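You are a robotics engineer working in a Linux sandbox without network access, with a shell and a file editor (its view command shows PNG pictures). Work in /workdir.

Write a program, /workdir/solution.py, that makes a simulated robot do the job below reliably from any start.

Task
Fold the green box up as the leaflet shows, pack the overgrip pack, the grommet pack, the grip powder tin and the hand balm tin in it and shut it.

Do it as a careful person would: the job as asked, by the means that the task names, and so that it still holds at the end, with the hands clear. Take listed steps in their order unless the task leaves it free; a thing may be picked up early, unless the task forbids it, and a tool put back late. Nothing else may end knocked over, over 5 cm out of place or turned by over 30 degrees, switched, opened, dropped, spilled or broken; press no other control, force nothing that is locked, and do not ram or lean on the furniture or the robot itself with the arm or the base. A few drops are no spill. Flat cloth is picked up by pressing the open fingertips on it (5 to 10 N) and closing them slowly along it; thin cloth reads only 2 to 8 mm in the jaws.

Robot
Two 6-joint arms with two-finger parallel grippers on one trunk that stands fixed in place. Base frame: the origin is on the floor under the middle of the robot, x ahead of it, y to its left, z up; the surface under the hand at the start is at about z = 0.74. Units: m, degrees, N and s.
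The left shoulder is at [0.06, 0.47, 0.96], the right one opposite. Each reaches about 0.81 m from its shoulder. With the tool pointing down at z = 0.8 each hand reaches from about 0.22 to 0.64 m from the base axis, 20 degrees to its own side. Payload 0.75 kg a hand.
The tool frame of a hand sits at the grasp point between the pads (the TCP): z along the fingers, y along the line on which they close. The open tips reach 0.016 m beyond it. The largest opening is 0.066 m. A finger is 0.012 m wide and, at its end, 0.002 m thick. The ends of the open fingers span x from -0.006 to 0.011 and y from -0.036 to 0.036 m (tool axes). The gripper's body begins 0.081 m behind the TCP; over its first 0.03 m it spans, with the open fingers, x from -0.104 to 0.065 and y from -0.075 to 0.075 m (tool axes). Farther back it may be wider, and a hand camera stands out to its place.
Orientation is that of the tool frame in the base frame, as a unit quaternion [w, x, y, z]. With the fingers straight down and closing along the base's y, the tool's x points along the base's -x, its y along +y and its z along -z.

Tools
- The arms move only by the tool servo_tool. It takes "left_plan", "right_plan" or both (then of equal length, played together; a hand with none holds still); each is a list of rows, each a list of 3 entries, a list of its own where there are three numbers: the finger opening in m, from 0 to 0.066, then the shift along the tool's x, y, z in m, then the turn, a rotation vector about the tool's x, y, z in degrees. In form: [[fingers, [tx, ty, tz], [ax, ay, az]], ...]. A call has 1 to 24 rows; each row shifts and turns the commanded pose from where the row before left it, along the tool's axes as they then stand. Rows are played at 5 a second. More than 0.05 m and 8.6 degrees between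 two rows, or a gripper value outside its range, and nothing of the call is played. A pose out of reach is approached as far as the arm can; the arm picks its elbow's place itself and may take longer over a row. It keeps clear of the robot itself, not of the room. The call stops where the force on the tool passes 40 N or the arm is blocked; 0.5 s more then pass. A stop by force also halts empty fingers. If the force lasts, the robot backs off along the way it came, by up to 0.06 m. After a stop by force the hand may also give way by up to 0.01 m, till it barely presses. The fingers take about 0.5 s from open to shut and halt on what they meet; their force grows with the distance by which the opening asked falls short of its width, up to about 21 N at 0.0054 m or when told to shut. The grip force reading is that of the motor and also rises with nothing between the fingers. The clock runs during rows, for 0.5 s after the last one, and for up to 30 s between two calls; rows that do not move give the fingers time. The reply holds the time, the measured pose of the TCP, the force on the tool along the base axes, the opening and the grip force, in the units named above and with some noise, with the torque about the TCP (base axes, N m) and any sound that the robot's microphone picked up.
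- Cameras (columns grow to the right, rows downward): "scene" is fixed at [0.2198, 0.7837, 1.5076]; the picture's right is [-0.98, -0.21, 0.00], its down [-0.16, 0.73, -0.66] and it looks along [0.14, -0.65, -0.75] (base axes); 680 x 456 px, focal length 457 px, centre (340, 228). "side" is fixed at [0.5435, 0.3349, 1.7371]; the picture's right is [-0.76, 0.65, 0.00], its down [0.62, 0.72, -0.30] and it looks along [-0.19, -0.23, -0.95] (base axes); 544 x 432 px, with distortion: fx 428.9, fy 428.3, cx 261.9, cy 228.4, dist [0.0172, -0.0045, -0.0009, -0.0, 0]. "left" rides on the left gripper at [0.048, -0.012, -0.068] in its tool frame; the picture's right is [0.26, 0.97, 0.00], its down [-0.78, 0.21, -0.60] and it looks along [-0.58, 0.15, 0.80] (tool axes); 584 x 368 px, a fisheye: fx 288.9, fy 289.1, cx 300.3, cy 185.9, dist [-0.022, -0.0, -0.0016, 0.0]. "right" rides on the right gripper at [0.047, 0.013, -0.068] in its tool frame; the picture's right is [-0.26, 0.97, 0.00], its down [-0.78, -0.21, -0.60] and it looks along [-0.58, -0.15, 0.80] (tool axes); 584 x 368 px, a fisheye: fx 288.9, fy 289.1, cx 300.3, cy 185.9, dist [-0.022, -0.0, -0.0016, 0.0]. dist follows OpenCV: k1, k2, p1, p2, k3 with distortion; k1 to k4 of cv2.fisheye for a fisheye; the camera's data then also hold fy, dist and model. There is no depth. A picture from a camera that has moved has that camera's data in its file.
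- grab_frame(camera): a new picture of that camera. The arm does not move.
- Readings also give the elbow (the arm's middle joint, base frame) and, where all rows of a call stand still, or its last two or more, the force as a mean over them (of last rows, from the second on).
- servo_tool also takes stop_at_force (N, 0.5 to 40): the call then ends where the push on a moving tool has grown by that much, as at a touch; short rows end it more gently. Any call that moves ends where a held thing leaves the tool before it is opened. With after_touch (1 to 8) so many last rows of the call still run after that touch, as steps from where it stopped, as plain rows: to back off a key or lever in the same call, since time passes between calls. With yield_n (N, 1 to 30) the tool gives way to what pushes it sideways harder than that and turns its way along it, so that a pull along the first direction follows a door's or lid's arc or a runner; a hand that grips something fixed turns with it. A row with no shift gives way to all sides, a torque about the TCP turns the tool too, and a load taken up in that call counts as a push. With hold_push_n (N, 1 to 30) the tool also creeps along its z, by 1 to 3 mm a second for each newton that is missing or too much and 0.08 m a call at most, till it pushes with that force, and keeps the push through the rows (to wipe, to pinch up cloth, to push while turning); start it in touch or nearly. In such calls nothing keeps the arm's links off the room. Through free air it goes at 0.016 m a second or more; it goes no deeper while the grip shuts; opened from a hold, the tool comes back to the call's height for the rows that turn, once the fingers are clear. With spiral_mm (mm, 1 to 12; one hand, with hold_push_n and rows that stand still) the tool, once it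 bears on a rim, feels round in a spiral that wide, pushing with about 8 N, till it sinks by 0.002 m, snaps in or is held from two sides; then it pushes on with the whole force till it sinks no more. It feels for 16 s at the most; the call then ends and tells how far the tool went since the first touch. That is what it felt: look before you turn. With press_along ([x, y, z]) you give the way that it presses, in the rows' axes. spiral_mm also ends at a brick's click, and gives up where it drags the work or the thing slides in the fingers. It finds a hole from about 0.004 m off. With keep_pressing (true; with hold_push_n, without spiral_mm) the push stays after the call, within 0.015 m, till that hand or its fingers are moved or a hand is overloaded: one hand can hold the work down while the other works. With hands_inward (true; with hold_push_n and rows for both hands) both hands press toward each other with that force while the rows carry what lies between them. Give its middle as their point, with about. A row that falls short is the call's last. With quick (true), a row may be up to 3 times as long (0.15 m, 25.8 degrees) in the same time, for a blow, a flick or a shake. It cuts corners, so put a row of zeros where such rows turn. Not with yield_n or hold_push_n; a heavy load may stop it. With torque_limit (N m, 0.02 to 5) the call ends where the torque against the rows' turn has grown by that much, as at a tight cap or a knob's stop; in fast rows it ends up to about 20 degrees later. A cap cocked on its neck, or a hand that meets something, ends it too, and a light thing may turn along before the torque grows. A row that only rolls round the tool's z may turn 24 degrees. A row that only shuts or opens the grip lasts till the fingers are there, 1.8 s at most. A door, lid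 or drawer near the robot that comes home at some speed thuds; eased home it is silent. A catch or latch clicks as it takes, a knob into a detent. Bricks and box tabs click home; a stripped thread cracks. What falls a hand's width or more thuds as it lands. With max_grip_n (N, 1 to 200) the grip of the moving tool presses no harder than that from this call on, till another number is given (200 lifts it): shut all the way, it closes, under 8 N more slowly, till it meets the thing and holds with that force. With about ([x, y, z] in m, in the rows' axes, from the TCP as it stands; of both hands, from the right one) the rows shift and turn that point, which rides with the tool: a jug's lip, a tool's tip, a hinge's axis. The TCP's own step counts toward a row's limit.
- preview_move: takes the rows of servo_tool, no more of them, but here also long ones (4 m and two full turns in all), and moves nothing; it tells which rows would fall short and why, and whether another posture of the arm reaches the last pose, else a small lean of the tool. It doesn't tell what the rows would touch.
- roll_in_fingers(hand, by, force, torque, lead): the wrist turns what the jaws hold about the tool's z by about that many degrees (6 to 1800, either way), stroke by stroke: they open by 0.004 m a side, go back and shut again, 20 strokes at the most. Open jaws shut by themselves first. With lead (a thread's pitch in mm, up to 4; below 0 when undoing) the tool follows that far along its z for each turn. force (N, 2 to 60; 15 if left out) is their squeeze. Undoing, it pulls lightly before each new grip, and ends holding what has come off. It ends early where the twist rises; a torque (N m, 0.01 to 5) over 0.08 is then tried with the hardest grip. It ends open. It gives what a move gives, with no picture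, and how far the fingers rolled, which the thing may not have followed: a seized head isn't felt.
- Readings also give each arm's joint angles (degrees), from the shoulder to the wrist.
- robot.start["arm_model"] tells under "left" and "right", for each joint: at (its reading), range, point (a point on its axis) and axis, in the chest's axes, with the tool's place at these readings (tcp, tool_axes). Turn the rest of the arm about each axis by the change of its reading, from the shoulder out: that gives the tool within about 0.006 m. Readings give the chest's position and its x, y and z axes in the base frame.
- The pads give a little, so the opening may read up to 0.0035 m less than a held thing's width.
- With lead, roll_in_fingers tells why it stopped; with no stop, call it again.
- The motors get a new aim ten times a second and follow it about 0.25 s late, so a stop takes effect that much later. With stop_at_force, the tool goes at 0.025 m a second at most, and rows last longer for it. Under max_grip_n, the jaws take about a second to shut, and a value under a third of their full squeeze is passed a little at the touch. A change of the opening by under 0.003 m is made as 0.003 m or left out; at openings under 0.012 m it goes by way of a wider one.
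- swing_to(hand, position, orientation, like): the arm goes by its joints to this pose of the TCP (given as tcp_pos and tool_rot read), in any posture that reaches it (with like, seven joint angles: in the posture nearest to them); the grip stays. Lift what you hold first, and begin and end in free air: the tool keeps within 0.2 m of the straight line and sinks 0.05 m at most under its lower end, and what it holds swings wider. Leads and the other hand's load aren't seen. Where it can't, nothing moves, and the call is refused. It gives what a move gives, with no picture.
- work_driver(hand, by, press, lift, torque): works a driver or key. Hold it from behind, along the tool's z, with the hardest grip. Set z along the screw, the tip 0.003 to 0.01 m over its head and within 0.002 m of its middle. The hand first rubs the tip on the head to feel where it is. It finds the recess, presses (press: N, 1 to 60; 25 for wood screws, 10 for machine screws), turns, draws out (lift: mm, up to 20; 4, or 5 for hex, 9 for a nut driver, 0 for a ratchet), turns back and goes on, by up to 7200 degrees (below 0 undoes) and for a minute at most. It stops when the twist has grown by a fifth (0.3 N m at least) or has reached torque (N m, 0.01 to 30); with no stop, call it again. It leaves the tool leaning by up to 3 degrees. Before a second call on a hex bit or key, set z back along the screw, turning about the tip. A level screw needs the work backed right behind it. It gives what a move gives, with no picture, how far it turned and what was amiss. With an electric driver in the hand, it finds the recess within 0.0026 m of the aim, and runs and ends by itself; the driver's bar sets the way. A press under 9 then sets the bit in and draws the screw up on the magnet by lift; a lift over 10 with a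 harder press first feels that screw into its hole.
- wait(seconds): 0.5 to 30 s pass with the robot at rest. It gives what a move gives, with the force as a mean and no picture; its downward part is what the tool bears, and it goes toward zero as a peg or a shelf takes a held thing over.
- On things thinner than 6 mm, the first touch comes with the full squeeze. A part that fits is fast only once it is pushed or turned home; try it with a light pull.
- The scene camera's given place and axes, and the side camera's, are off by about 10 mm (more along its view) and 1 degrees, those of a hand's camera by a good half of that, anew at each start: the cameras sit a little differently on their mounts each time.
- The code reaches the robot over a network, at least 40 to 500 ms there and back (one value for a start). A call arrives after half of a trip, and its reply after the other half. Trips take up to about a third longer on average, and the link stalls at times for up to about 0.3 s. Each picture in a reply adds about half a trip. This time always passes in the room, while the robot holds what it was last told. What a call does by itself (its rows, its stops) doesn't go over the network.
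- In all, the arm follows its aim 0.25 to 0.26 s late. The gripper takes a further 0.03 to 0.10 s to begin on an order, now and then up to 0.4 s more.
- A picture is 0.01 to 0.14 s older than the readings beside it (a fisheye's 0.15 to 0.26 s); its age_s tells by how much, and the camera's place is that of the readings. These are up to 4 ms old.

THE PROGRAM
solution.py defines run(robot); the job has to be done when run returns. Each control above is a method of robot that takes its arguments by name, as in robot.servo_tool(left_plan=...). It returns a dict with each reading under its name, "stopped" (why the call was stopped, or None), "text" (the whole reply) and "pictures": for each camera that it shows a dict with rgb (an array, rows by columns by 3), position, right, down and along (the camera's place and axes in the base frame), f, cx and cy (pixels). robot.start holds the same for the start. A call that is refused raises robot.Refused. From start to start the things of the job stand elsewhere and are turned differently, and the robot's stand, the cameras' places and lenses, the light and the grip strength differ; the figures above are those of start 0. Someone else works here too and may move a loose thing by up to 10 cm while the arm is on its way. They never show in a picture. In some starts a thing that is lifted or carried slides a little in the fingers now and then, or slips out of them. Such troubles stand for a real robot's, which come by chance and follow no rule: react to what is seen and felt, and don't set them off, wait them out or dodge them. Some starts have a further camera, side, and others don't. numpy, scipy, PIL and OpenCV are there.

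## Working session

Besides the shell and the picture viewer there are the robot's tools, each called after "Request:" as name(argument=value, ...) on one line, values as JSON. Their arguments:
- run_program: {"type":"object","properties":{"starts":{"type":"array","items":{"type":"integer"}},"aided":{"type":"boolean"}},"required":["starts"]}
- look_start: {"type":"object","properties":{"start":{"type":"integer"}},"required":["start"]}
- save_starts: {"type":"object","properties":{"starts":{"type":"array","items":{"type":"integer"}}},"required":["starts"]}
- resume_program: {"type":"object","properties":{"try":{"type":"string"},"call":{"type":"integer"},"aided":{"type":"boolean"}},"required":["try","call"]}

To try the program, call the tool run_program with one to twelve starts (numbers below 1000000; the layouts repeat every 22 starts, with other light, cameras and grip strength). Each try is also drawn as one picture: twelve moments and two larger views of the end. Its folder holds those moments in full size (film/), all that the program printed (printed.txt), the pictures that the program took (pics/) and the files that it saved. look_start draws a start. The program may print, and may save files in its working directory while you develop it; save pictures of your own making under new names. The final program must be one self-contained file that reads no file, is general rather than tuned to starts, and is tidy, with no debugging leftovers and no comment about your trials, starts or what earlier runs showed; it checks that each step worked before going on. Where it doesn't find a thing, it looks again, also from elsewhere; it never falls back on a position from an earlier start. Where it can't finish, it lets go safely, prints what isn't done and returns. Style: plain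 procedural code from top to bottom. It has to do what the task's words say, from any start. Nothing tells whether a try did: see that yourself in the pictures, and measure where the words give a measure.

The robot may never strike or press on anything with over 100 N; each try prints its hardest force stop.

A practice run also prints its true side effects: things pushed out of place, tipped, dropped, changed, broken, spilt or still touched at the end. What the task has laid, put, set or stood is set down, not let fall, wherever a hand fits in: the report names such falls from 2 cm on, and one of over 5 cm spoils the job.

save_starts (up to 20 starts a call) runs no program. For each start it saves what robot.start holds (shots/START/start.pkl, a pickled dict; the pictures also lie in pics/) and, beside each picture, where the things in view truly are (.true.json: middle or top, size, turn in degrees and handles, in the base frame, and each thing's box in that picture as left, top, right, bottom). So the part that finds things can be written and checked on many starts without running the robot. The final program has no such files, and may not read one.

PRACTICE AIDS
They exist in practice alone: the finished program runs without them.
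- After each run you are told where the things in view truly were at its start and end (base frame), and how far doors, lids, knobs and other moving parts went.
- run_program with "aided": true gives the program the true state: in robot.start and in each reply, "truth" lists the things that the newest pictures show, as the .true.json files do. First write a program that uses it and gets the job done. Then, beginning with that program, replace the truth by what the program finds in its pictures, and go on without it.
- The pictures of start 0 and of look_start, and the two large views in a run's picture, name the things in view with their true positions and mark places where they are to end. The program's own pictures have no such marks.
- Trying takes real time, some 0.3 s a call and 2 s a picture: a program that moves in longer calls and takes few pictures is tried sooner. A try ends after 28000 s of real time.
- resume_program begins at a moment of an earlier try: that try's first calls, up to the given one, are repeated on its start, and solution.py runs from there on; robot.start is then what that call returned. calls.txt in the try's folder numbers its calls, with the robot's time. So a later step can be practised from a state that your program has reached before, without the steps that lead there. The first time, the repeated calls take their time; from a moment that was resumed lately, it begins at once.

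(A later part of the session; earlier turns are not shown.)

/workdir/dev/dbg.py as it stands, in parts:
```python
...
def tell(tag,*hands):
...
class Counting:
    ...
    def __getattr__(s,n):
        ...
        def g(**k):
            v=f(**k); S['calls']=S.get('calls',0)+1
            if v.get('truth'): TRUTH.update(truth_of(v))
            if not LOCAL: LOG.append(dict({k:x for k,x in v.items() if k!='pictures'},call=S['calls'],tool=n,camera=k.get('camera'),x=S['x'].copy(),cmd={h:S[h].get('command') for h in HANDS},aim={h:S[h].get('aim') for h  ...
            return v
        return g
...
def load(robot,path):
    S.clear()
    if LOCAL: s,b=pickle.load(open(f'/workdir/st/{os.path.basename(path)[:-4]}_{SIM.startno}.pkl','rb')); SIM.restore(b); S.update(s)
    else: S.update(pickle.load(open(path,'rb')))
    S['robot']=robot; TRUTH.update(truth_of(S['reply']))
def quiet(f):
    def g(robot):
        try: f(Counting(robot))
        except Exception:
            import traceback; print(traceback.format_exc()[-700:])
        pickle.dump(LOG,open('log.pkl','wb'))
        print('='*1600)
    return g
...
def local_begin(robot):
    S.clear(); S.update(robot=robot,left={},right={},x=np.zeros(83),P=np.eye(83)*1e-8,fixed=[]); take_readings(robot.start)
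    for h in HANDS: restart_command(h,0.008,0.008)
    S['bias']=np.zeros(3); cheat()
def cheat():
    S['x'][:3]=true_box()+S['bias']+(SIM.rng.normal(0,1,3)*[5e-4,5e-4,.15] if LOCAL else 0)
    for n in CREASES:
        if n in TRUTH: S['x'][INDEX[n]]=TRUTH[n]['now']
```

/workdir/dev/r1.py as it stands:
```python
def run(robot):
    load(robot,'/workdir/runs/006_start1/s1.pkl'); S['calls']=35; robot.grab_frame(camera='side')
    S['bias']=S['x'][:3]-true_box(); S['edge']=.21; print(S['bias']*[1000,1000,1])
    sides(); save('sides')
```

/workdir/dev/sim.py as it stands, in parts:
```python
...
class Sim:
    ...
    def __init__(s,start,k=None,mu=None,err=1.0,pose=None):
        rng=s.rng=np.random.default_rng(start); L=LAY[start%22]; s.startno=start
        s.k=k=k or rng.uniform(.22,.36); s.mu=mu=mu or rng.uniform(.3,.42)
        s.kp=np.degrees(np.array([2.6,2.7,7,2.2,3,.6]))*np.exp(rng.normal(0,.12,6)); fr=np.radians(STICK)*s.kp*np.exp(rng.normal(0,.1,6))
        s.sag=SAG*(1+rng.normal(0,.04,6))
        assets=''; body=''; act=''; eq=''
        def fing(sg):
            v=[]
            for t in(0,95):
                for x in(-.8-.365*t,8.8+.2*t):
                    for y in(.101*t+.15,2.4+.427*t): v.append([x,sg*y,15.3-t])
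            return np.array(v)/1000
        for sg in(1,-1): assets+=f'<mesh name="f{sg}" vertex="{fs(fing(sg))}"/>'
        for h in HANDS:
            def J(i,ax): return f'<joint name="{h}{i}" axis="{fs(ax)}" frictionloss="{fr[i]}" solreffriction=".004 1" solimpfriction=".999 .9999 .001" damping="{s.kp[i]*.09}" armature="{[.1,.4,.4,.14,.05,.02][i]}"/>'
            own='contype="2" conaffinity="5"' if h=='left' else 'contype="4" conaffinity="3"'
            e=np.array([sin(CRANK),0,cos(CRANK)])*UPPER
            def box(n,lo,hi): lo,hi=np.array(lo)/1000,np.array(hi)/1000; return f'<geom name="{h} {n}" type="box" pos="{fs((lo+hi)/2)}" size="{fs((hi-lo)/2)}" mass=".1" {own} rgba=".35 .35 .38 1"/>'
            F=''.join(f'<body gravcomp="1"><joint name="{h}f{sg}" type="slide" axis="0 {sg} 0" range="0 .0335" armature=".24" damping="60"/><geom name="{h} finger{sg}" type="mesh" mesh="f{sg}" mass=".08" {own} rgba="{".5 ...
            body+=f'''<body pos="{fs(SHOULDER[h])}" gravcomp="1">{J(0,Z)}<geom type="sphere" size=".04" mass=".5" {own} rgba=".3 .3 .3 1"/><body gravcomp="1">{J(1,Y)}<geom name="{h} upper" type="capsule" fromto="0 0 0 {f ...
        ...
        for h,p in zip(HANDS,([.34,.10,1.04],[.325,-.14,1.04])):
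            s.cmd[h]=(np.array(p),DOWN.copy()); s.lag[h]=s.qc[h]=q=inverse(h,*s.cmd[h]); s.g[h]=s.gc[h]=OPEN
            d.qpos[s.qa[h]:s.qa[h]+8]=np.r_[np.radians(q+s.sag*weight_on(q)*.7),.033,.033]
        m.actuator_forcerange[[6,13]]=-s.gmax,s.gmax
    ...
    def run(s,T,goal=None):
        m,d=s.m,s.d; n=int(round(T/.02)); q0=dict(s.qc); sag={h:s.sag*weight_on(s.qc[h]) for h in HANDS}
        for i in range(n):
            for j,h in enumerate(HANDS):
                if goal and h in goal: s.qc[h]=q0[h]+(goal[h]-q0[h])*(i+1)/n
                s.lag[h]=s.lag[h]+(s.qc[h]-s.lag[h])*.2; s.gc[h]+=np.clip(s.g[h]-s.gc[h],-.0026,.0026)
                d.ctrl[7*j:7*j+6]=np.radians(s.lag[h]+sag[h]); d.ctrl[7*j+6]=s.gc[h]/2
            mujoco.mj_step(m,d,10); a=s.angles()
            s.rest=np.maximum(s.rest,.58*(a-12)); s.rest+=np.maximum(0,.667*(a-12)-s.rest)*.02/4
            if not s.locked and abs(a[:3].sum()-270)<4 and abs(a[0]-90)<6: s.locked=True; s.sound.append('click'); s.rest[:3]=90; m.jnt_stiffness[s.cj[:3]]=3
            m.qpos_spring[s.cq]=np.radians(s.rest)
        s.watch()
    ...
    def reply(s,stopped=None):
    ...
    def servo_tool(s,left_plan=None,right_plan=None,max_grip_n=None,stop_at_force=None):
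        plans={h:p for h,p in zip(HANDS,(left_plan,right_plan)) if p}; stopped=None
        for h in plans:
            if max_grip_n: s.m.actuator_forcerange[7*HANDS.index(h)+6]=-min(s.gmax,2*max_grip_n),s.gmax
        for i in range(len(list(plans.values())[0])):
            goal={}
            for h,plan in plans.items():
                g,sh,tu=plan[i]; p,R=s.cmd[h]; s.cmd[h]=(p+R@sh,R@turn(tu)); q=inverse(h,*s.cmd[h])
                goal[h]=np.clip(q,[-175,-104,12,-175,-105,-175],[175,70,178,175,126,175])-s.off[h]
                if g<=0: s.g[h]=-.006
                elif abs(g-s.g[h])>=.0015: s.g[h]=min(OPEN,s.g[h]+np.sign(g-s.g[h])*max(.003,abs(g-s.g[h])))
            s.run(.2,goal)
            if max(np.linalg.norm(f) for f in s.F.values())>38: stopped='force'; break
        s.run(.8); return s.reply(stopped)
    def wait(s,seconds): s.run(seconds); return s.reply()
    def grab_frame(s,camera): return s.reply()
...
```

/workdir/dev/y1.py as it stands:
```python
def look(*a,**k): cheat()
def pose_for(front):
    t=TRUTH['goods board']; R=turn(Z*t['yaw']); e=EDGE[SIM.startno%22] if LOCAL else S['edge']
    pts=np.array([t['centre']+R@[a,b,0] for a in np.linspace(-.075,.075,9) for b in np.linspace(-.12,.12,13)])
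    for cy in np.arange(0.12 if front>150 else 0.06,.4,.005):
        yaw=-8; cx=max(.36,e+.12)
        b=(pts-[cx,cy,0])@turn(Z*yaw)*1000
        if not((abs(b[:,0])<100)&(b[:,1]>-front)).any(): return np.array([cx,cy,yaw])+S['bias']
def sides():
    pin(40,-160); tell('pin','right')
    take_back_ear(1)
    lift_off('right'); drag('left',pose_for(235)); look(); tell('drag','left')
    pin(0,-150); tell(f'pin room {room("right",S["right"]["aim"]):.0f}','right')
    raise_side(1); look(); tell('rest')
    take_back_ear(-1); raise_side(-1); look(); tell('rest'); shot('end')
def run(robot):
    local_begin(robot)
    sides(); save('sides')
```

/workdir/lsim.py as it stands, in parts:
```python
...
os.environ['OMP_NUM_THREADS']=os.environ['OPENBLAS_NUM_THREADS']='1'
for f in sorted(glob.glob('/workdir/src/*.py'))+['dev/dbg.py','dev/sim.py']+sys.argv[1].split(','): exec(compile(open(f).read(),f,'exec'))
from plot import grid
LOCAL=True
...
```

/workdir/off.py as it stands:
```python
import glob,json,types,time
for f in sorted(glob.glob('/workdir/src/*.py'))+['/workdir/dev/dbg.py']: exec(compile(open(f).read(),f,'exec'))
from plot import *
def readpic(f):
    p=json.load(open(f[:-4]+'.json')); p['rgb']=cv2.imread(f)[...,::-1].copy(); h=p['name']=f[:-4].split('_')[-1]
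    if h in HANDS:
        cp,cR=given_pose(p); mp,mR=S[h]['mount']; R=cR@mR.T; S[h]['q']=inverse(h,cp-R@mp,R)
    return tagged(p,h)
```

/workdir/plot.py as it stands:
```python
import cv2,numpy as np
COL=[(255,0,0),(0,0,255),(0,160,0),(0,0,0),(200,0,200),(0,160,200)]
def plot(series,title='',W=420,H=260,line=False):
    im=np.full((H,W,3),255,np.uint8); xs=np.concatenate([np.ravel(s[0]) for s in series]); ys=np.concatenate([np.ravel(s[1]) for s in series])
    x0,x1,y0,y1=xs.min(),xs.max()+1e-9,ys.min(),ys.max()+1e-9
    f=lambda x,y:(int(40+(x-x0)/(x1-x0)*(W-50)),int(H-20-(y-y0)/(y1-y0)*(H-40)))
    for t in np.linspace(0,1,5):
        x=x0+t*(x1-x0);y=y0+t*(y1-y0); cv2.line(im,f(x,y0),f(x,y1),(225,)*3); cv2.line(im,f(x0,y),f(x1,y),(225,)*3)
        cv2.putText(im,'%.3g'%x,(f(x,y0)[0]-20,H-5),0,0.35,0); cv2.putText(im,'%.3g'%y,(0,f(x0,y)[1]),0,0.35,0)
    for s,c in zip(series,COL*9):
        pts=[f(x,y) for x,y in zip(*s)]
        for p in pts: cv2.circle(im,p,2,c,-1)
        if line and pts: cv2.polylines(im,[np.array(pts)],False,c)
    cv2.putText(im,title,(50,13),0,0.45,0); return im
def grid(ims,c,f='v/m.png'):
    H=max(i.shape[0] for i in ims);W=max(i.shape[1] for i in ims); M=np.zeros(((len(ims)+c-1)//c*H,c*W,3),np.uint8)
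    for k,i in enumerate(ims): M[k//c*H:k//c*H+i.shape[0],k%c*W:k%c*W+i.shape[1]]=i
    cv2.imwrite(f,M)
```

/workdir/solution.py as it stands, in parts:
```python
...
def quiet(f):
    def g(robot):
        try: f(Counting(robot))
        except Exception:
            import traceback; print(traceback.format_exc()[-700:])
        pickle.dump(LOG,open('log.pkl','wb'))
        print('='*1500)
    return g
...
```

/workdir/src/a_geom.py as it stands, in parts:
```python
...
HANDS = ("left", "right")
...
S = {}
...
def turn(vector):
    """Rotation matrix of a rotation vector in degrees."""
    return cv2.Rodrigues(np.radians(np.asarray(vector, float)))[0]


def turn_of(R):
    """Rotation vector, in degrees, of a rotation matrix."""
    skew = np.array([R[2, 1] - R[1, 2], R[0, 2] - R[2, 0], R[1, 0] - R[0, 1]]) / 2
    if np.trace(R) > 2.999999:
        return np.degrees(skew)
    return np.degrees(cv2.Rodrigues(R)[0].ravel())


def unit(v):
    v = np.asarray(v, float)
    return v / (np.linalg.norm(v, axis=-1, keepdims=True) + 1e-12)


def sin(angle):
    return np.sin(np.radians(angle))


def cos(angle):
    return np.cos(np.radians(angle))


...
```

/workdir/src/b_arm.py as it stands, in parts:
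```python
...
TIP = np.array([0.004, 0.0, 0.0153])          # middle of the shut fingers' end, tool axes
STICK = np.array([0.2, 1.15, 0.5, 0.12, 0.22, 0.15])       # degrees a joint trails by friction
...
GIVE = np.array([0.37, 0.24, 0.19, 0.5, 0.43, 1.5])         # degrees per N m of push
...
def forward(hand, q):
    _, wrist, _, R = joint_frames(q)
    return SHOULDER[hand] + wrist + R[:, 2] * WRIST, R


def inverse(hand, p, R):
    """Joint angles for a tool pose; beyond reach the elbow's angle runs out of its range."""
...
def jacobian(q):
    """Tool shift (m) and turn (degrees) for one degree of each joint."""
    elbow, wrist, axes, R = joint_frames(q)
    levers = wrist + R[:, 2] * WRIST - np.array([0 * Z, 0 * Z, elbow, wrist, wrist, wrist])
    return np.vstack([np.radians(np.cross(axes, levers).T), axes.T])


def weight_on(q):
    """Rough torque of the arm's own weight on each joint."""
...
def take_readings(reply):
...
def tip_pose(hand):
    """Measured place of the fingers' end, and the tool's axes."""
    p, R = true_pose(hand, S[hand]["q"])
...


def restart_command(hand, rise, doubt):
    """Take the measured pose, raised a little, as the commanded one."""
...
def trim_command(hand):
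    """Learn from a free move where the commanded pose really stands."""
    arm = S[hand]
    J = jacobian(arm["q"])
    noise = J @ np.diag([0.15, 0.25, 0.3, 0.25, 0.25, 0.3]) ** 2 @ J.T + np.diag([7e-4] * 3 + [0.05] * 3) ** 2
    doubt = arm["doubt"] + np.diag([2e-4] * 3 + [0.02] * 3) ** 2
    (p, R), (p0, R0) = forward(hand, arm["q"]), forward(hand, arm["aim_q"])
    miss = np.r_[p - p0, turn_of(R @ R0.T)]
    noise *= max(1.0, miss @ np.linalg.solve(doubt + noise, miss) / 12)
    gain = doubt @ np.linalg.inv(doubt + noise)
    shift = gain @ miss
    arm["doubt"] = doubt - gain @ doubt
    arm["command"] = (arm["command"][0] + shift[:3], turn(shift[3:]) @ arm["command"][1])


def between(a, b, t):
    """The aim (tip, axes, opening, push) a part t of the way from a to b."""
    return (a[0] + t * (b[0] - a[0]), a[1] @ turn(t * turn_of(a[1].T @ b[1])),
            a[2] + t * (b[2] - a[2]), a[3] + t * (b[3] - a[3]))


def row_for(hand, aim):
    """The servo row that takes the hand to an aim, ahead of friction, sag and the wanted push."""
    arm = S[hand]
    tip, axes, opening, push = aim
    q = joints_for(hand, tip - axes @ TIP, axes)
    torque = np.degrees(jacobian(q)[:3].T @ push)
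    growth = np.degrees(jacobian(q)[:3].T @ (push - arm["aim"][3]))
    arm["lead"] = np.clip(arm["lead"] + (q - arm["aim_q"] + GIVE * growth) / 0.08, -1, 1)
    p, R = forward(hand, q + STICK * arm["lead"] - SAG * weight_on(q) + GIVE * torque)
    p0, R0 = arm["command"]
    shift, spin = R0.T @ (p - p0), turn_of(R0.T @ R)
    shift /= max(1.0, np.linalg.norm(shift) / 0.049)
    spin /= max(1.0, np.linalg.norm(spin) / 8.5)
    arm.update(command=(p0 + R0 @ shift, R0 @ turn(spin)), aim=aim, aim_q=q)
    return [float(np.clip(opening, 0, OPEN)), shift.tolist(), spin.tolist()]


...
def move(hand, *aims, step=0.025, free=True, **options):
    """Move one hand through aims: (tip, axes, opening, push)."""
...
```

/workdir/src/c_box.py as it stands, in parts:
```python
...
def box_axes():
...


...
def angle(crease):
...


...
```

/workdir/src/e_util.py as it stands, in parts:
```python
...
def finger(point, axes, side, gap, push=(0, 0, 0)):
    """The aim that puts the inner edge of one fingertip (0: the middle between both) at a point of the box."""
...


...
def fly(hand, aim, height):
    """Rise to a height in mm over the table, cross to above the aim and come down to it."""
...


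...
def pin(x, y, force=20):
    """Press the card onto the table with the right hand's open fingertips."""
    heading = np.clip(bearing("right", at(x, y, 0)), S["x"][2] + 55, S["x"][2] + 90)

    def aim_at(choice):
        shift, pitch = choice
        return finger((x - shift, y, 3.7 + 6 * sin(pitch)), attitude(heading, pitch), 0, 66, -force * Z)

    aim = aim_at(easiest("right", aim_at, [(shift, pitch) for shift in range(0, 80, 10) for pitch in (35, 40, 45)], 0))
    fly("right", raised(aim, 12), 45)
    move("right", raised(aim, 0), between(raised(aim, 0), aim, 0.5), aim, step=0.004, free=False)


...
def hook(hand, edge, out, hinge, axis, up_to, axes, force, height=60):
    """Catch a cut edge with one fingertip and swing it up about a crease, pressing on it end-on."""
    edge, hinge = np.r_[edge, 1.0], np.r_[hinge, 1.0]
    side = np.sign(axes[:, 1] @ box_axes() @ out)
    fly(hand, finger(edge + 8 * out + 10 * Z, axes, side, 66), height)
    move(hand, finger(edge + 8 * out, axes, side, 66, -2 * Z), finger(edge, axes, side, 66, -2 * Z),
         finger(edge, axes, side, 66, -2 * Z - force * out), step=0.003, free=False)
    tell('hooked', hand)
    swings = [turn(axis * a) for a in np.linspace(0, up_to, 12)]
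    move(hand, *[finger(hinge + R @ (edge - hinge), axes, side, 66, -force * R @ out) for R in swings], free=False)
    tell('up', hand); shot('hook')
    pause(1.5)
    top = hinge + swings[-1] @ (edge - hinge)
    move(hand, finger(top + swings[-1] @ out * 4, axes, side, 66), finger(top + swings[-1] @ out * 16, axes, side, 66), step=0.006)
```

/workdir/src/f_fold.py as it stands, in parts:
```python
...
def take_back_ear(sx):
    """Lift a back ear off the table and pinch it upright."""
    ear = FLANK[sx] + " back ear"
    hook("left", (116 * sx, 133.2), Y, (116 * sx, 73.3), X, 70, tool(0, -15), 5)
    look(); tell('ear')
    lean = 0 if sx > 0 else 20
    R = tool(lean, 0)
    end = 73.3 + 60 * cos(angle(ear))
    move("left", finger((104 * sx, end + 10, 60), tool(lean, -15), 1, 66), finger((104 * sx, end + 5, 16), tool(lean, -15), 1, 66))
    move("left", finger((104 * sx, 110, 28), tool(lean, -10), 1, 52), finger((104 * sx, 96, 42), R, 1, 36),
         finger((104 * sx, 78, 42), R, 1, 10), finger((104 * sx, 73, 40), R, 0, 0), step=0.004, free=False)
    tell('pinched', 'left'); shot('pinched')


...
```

View /workdir/v/m.png

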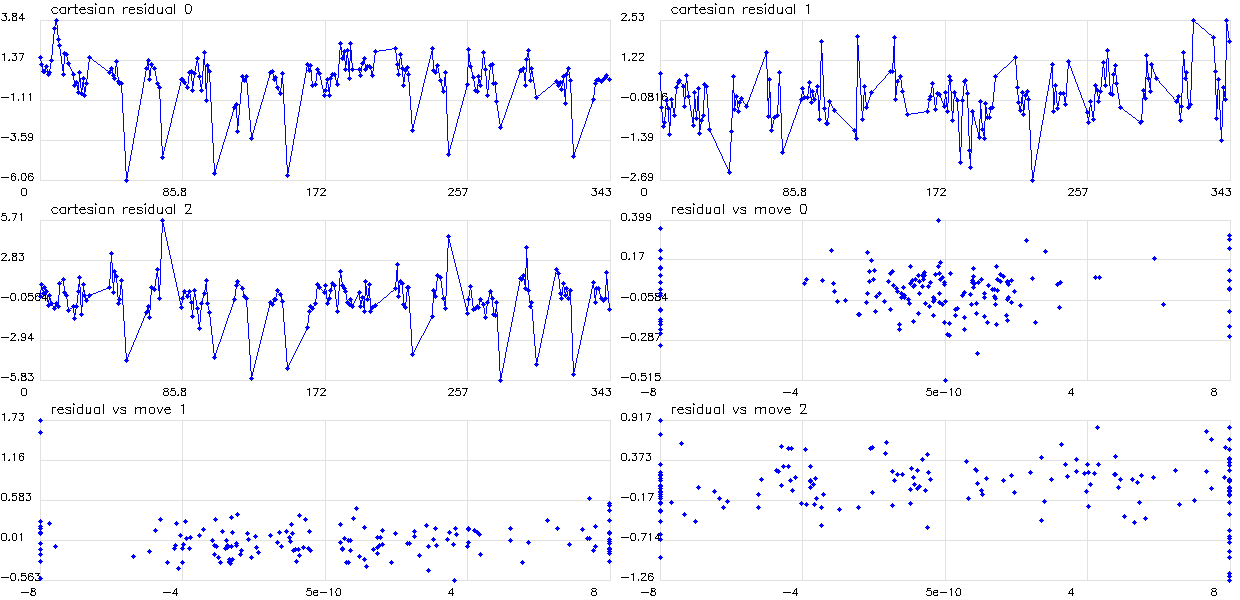

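```bash
cd /workdir && cat > t18.py <<'E'
from off import *
np.set_printoptions(precision=3)
ALL=pickle.load(open('st/fric.pkl','rb'))
def fit_(sets):
    D,G,M,Q=[np.vstack(a) for a in zip(*sets)]
    k=(abs(M[:,[1,2]])>.3).all(1)&(abs(M[:,:3])<14).all(1)&(abs(M[:,0])>.1)
    A=[];b=[]
    for d,g,m,q in zip(D[k],G[k],M[k],Q[k]):
        J=jacobian(q)*np.array([1000]*3+[2.5]*3)[:,None]; s=np.sign(m)
        A.append(np.c_[J*s,(J*g)[:,1:5],J[:,1]*s[1]*g[1],J[:,1]]); b.append(J@d)
    A=np.vstack(A); b=np.ravel(b); w=np.ones(len(b))
    for i in range(5): x=np.linalg.lstsq(A*w[:,None],b*w,rcond=None)[0]; r=b-A@x; w=1/np.sqrt(1+(r/1.5)**2)
    print(k.sum(),x,1.48*np.median(abs(r.reshape(-1,6)),0))
fit_(ALL)
for a in ALL: fit_([a])
E
python t18.py
```

```text
129 [ 0.171  0.389  0.418  0.097  0.154  0.164 -0.16  -0.089 -0.668 -0.356  0.092 -0.197] [0.667 0.536 0.796 0.419 0.34  0.415]
34 [ 0.17   0.372  0.444  0.097  0.177  0.173 -0.168 -0.08  -0.137 -0.356  0.091 -0.135] [0.695 0.608 0.816 0.478 0.322 0.545]
29 [ 0.172  0.432  0.434  0.09   0.167  0.135 -0.165 -0.104 -1.38  -0.028  0.093 -0.155] [0.716 0.44  0.862 0.374 0.299 0.312]
33 [ 0.186  0.356  0.386  0.055  0.172  0.182 -0.163 -0.08  -0.727 -0.621  0.093 -0.179] [0.672 0.481 0.689 0.437 0.354 0.435]
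33 [ 0.149  0.44   0.434  0.151  0.074  0.152 -0.143 -0.094 -0.754 -0.423  0.09  -0.321] [0.508 0.615 0.719 0.433 0.429 0.456]
```

```bash
cd /workdir && python - <<'E'
p='src/b_arm.py'; s=open(p).read()
a=s.index('STICK = '); b=s.index('GIVE = ')
s=s[:a]+'''STICK = np.array([0.17, 0.28, 0.42, 0.1, 0.155, 0.165])    # degrees a joint trails by friction
RUB = np.array([0.0, 0.092, 0.0, 0.0, 0.0, 0.0])           # and more, per N m of weight
SAG = np.array([0.0, 0.16, 0.089, 0.67, 0.36, 0.0])        # degrees per N m of weight
'''+s[b:]
s=s.replace("    p, R = forward(hand, q + STICK * arm[\"lead\"] - SAG * weight_on(q) + GIVE * torque)",
"    weight = weight_on(q) + [0, 1.2, 0, 0, 0, 0]\n    p, R = forward(hand, q + (STICK + RUB * weight) * arm[\"lead\"] - SAG * weight + GIVE * torque)")
s=s.replace("J @ np.diag([0.15, 0.25, 0.3, 0.25, 0.25, 0.3]) ** 2 @ J.T + np.diag([7e-4] * 3 + [0.05] * 3) ** 2","J @ np.diag([0.05, 0.08, 0.08, 0.1, 0.1, 0.1]) ** 2 @ J.T + np.diag([7e-4] * 3 + [0.2] * 3) ** 2")
s=s.replace('''def between(a, b, t):''','''def swing(hand, tip, axes):
    """Swing an arm through free air to a pose, after which its command is known exactly."""
    p = np.asarray(tip) - axes @ TIP
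    spin = turn_of(axes)
    half = np.linalg.norm(spin) / 2
    take_readings(S["robot"].swing_to(hand=hand, position=p.tolist(), orientation=[cos(half), *unit(spin) * sin(half)]))
    restart_command(hand, 0.0, 0.0005)
    S[hand]["command"] = (p, turn(spin))


def between(a, b, t):''')
open(p,'w').write(s)
p='dev/sim.py'; s=open(p).read()
s=s.replace("np.array([2.6,2.7,7,2.2,3,.6])","np.array([2.6,4.8,5.4,2.0,2.3,.6])").replace("s.sag=SAG*(1+rng.normal(0,.04,6))","s.sag=SAG*(1+rng.normal(0,.03,6)); s.fr=fr")
s=s.replace("sag={h:s.sag*weight_on(s.qc[h]) for h in HANDS}\n","""sag={}
        for h in HANDS:
            w=weight_on(s.qc[h])+[0,1.2,0,0,0,0]; sag[h]=s.sag*w
            if hasattr(s,'F'): w=w+.6*np.degrees(jacobian(s.qc[h])[:3].T@s.F[h])
            m.dof_frictionloss[m.joint(h+'1').dofadr[0]]=s.fr[1]+np.radians(RUB[1]*abs(w[1]))*s.kp[1]
""")
s=s.replace("q=inverse(h,*s.cmd[h])\n                goal","q=inverse(h,s.cmd[h][0]+jit[h][:3],turn(jit[h][3:])@s.cmd[h][1])\n                goal")
s=s.replace("if p}; stopped=None\n","if p}; stopped=None; jit={h:s.rng.normal(0,1,6)*([4e-4]*3+[.15]*3) for h in HANDS}\n")
s=s.replace("    def wait(s,","""    def swing_to(s,hand,position,orientation):
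        s.cmd[hand]=(np.array(position),Rot.from_quat(np.roll(orientation,-1)).as_matrix()); s.run(1.5,{hand:inverse(hand,*s.cmd[hand])-s.off[hand]}); s.run(.8); return s.reply()
    def wait(s,""")
open(p,'w').write(s)
p='dev/dbg.py'; s=open(p).read()
s=s.replace("    S['bias']=np.zeros(3); cheat()","    S['bias']=np.zeros(3); cheat()\n    for h in HANDS: swing(h,*tip_pose(h))")
s=s.replace("aim={h:S[h].get('aim') for h in HANDS}))\n            return v","aim={h:S[h].get('aim') for h in HANDS},lead={h:S[h].get('lead') for h in HANDS}))\n            return v").replace("'='*1600","'='*1500").replace("format_exc()[-700:]","format_exc()[-400:]")
open(p,'w').write(s)
p='src/e_util.py'; s=open(p).read()
a=s.index("    edge, hinge = np.r_[edge, 1.0]"); b=s.index("    tell('hooked'")
s=s[:a]+'''    side = np.sign(axes[:, 1] @ box_axes() @ out)
    low = 0.3 + 2.4 * abs(axes[2, 1])
    edge, hinge = np.r_[edge, low], np.r_[hinge, low]
    fly(hand, finger(edge + 7 * out + 10 * Z, axes, side, 66), height)
    tell('over', hand)
    move(hand, finger(edge + 7 * out - Z, axes, side, 66), step=0.003, free=False)
    tell('down', hand)
    move(hand, finger(edge - Z, axes, side, 66), finger(edge - Z, axes, side, 66, -force * out), step=0.003, free=False)
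'''+s[b:]
open(p,'w').write(s)
p='dev/r1.py'; s=open(p).read()
s=s.replace("    sides()","    for h in HANDS: swing(h,tip_pose(h)[0]+.04*Z,tip_pose(h)[1])\n    sides()")
open(p,'w').write(s)
p='src/f_fold.py'; s=open(p).read()
s=s.replace("look(); tell('ear')","look(); tell('ear'); assert angle(ear)>20")
open(p,'w').write(s)
E
sed -i 's/for pitch in (35, 40, 45)\], 0/for pitch in (30, 20, 35, 40, 45)], 1/' src/e_util.py
cat >> dev/y1.py <<'E'
def look(*a,**k):
    if not LOCAL: S['robot'].grab_frame(camera='side')
    cheat()
E
python lsim.py dev/y1.py 1 | cut -c1-150; ./mk dev/y1.py dev/r1.py
```

```text
--- start 1 k=0.29 mu=0.41
[12] pin: x=375 y=30 yaw=4 |r miss -1,-0,-2 g66/0 |I/R1:17 I/R-1:18  
[16] over:  |l miss 0,0,-0 g66/0 |I/R1:15 I/R-1:14  
[18] down:  |l miss 1,1,0 g66/0 |L1/table:9 I/R1:19 I/R-1:13  
[20] hooked:  |l miss 1,-1,2 g67/3 |L1/RBE:6 I/R1:14 I/R-1:15  
[23] up: RBE=66 |l miss 1,2,-2 g66/1 |L1/RBE:8 I/R1:14 I/R-1:16  
[27] ear: RBE=33  
[31] pinched: RBE=90 |l miss 1,0,2 g3/23 |L1/RBE:24 L-1/RBE:23 I/R1:14 I/R-1:13  
[36] drag: x=360 y=122 yaw=-9 |l miss 1,1,-0 g3/23 |L1/RBE:24 L-1/RBE:24  
[42] pin room 3: B=-2 RFE=2 RBE=88 tilt=2 |r miss -1,-1,-2 g66/0 |L1/RBE:23 L-1/RBE:22 I/R1:8 I/R-1:14  
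[44] side 31: B=0 RS=32 RFE=-0 RBE=90 x=357 y=124 tilt=0 |l miss -1,2,-5 g3/23 |L1/RBE:24 L-1/RBE:23 I/R1:11 I/R-1:12  
ERROR the left hand does not reach
sim 44s real 10s hardest 36 
```

Request:
resume_program(try="006_start1", call=35, aided=true)

```text
start 1: the program ran to its end; ended at 82 s after 14 calls; force stops 0; side effects: kit box inner is still touched; picture: runs/022_start1/film.png
truly, at the start (base frame, m): green box middle [0.375, 0.03, 0.741], turned 4.0 degrees; overgrip pack middle [0.418, -0.375, 0.758], turned 148.0 degrees; green box inside top [0.374, 0.032, 0.743], turned 4.0 degrees; grommet pack middle [0.35, -0.332, 0.758], turned 148.0 degrees; grip powder tin middle [0.475, -0.287, 0.758], turned 148.0 degrees; hand balm tin middle [0.407, -0.244, 0.758], turned 148.0 degrees; green box left side middle [0.262, 0.022, 0.741], turned to -0.0 degrees (shut 90.0, open 0.0); green box front wall middle [0.382, -0.073, 0.741], turned to -0.0 degrees (shut 90.0, open 0.0); green box back wall middle [0.367, 0.133, 0.741], turned to -0.0 degrees (shut 90.0, open 0.0); goods board middle [0.415, -0.308, 0.746], turned 148.0 degrees; green box wall top middle [0.384, -0.103, 0.741], turned to -0.0 degrees (shut 90.0, open 0.0); green box left front ear middle [0.269, -0.08, 0.741], turned to -0.0 degrees (shut 90.0, open 0.0); green box right side middle [0.487, 0.038, 0.741], turned to -0.0 degrees (shut 90.0, open 0.0); green box left back ear middle [0.255, 0.125, 0.741], turned to 0.0 degrees (shut 90.0, open 0.0); green box inner wall middle [0.386, -0.132, 0.741], turned to -0.0 degrees (shut 90.0, open 0.0); green box right front ear middle [0.494, -0.064, 0.741], turned to -0.0 degrees (shut 90.0, open 0.0)
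truly, at the end (base frame, m): green box middle [0.375, 0.03, 0.742], turned 4.0 degrees; overgrip pack middle [0.418, -0.375, 0.758], turned 148.0 degrees; green box inside top [0.375, 0.032, 0.743], turned 4.0 degrees; grommet pack middle [0.35, -0.332, 0.758], turned 148.0 degrees; grip powder tin middle [0.475, -0.287, 0.758], turned 148.0 degrees; hand balm tin middle [0.407, -0.244, 0.758], turned 148.0 degrees; green box inner wall middle [0.386, -0.132, 0.741], turned to 0.0 degrees (shut 90.0, open 0.0); green box wall top middle [0.384, -0.103, 0.741], turned to -0.0 degrees (shut 90.0, open 0.0); green box front wall middle [0.382, -0.073, 0.742], turned to -0.0 degrees (shut 90.0, open 0.0); green box right back ear middle [0.481, 0.14, 0.742], turned to 0.6 degrees (shut 90.0, open 0.0); green box right front ear middle [0.494, -0.065, 0.742], turned to 0.0 degrees (shut 90.0, open 0.0); green box right side middle [0.488, 0.038, 0.742], turned to 0.0 degrees (shut 90.0, open 0.0); green box back wall middle [0.368, 0.133, 0.742], turned to 0.0 degrees (shut 90.0, open 0.0); green box left front ear middle [0.269, -0.08, 0.742], turned to -0.0 degrees (shut 90.0, open 0.0); green box right lid wing middle [0.463, 0.241, 0.741], turned to 0.0 degrees (shut 90.0, open 0.0); goods board middle [0.415, -0.308, 0.746], turned 148.0 degrees
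truly, parts that move: green box left side turns from 90 (shut) to 0 (open) degrees: -0 at the start, -0 to -0 on the way, -0 at the end; green box front wall turns from 90 (shut) to 0 (open) degrees: -0 at the start, -0 to -0 on the way, -0 at the end; green box back wall turns from 90 (shut) to 0 (open) degrees: -0 at the start, -0 to -0 on the way, 0 at the end; green box wall top turns from 90 (shut) to 0 (open) degrees: -0 at the start, -0 to -0 on the way, -0 at the end; green box left front ear turns from 90 (shut) to 0 (open) degrees: -0 at the start, -0 to -0 on the way, -0 at the end; green box right side turns from 90 (shut) to 0 (open) degrees: -0 at the start, -0 to -0 on the way, 0 at the end; green box left back ear turns from 90 (shut) to 0 (open) degrees: 0 at the start, 0 to 0 on the way, 0 at the end; green box inner wall turns from 90 (shut) to 0 (open) degrees: -0 at the start, -0 to -0 on the way, 0 at the end
[ 2.5 -2.2 -0.2]
[66] pin: x=375 y=30 yaw=4 |r miss 0,-1,-1 g66/0 F 5,2,18  
[71] over:  |l miss 0,1,1 g66/0 F 2,-1,4  
[73] down:  |l miss 0,2,2 g66/0 F -5,5,9  
[75] hooked:  |l miss 3,-1,4 g66/0 F -6,10,-4  
[78] up:  |l miss -5,-1,-7 g66/0 F -16,14,1  
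[82] ear:   
lution.py", line 716, in g
    try: f(Counting(robot))
         ~^^^^^^^^^^^^^^^^^
  File "solution.py", line 757, in run
    sides(); save('sides')
    ~~~~~^^
  File "solution.py", line 742, in sides
    take_back_ear(1)
    ~~~~~~~~~~~~~^^^
  File "solution.py", line 641, in take_back_ear
    look(); tell('ear'); assert angle(ear)>20
                                ^^^^^^^^^^^^^
AssertionError

============================================================================================================================================================================================================================================================================================================================================================================================================================================================================================================================================================================================================================================================================================================================================================================================================================================================================================================================================================================================================================================================================================================================================================================================================================================================================================================================================================================================================================================================================================================================================================
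```

```bash
cd /workdir && ls && wc -l src/* dev/*
```

```text
dev
last
layouts.pkl
lsim.py
mk
mont.py
off.py
out
pics
plot.py
poses1.pkl
runs
shots
solution.py
src
st
start0
summ.py
t1.py
t10.py
t11.py
t12.py
t13.py
t14.py
t15.py
t16.py
t17.py
t18.py
t2.py
t3.py
t4.py
t5.py
t6.py
t7.py
t8.py
t9.py
v
   83 src/a_geom.py
  196 src/b_arm.py
   81 src/c_box.py
  193 src/d_see.py
   78 src/e_util.py
   47 src/f_fold.py
   40 dev/base.py
   34 dev/cam.py
   53 dev/dbg.py
   46 dev/e2.py
   39 dev/e3.py
   24 dev/outline.py
    5 dev/r1.py
   23 dev/r2.py
  142 dev/sim.py
   31 dev/x1.py
   14 dev/x2.py
   23 dev/x3.py
   21 dev/x_prim.py
    9 dev/y0.py
   21 dev/y1.py
 1203 total
```

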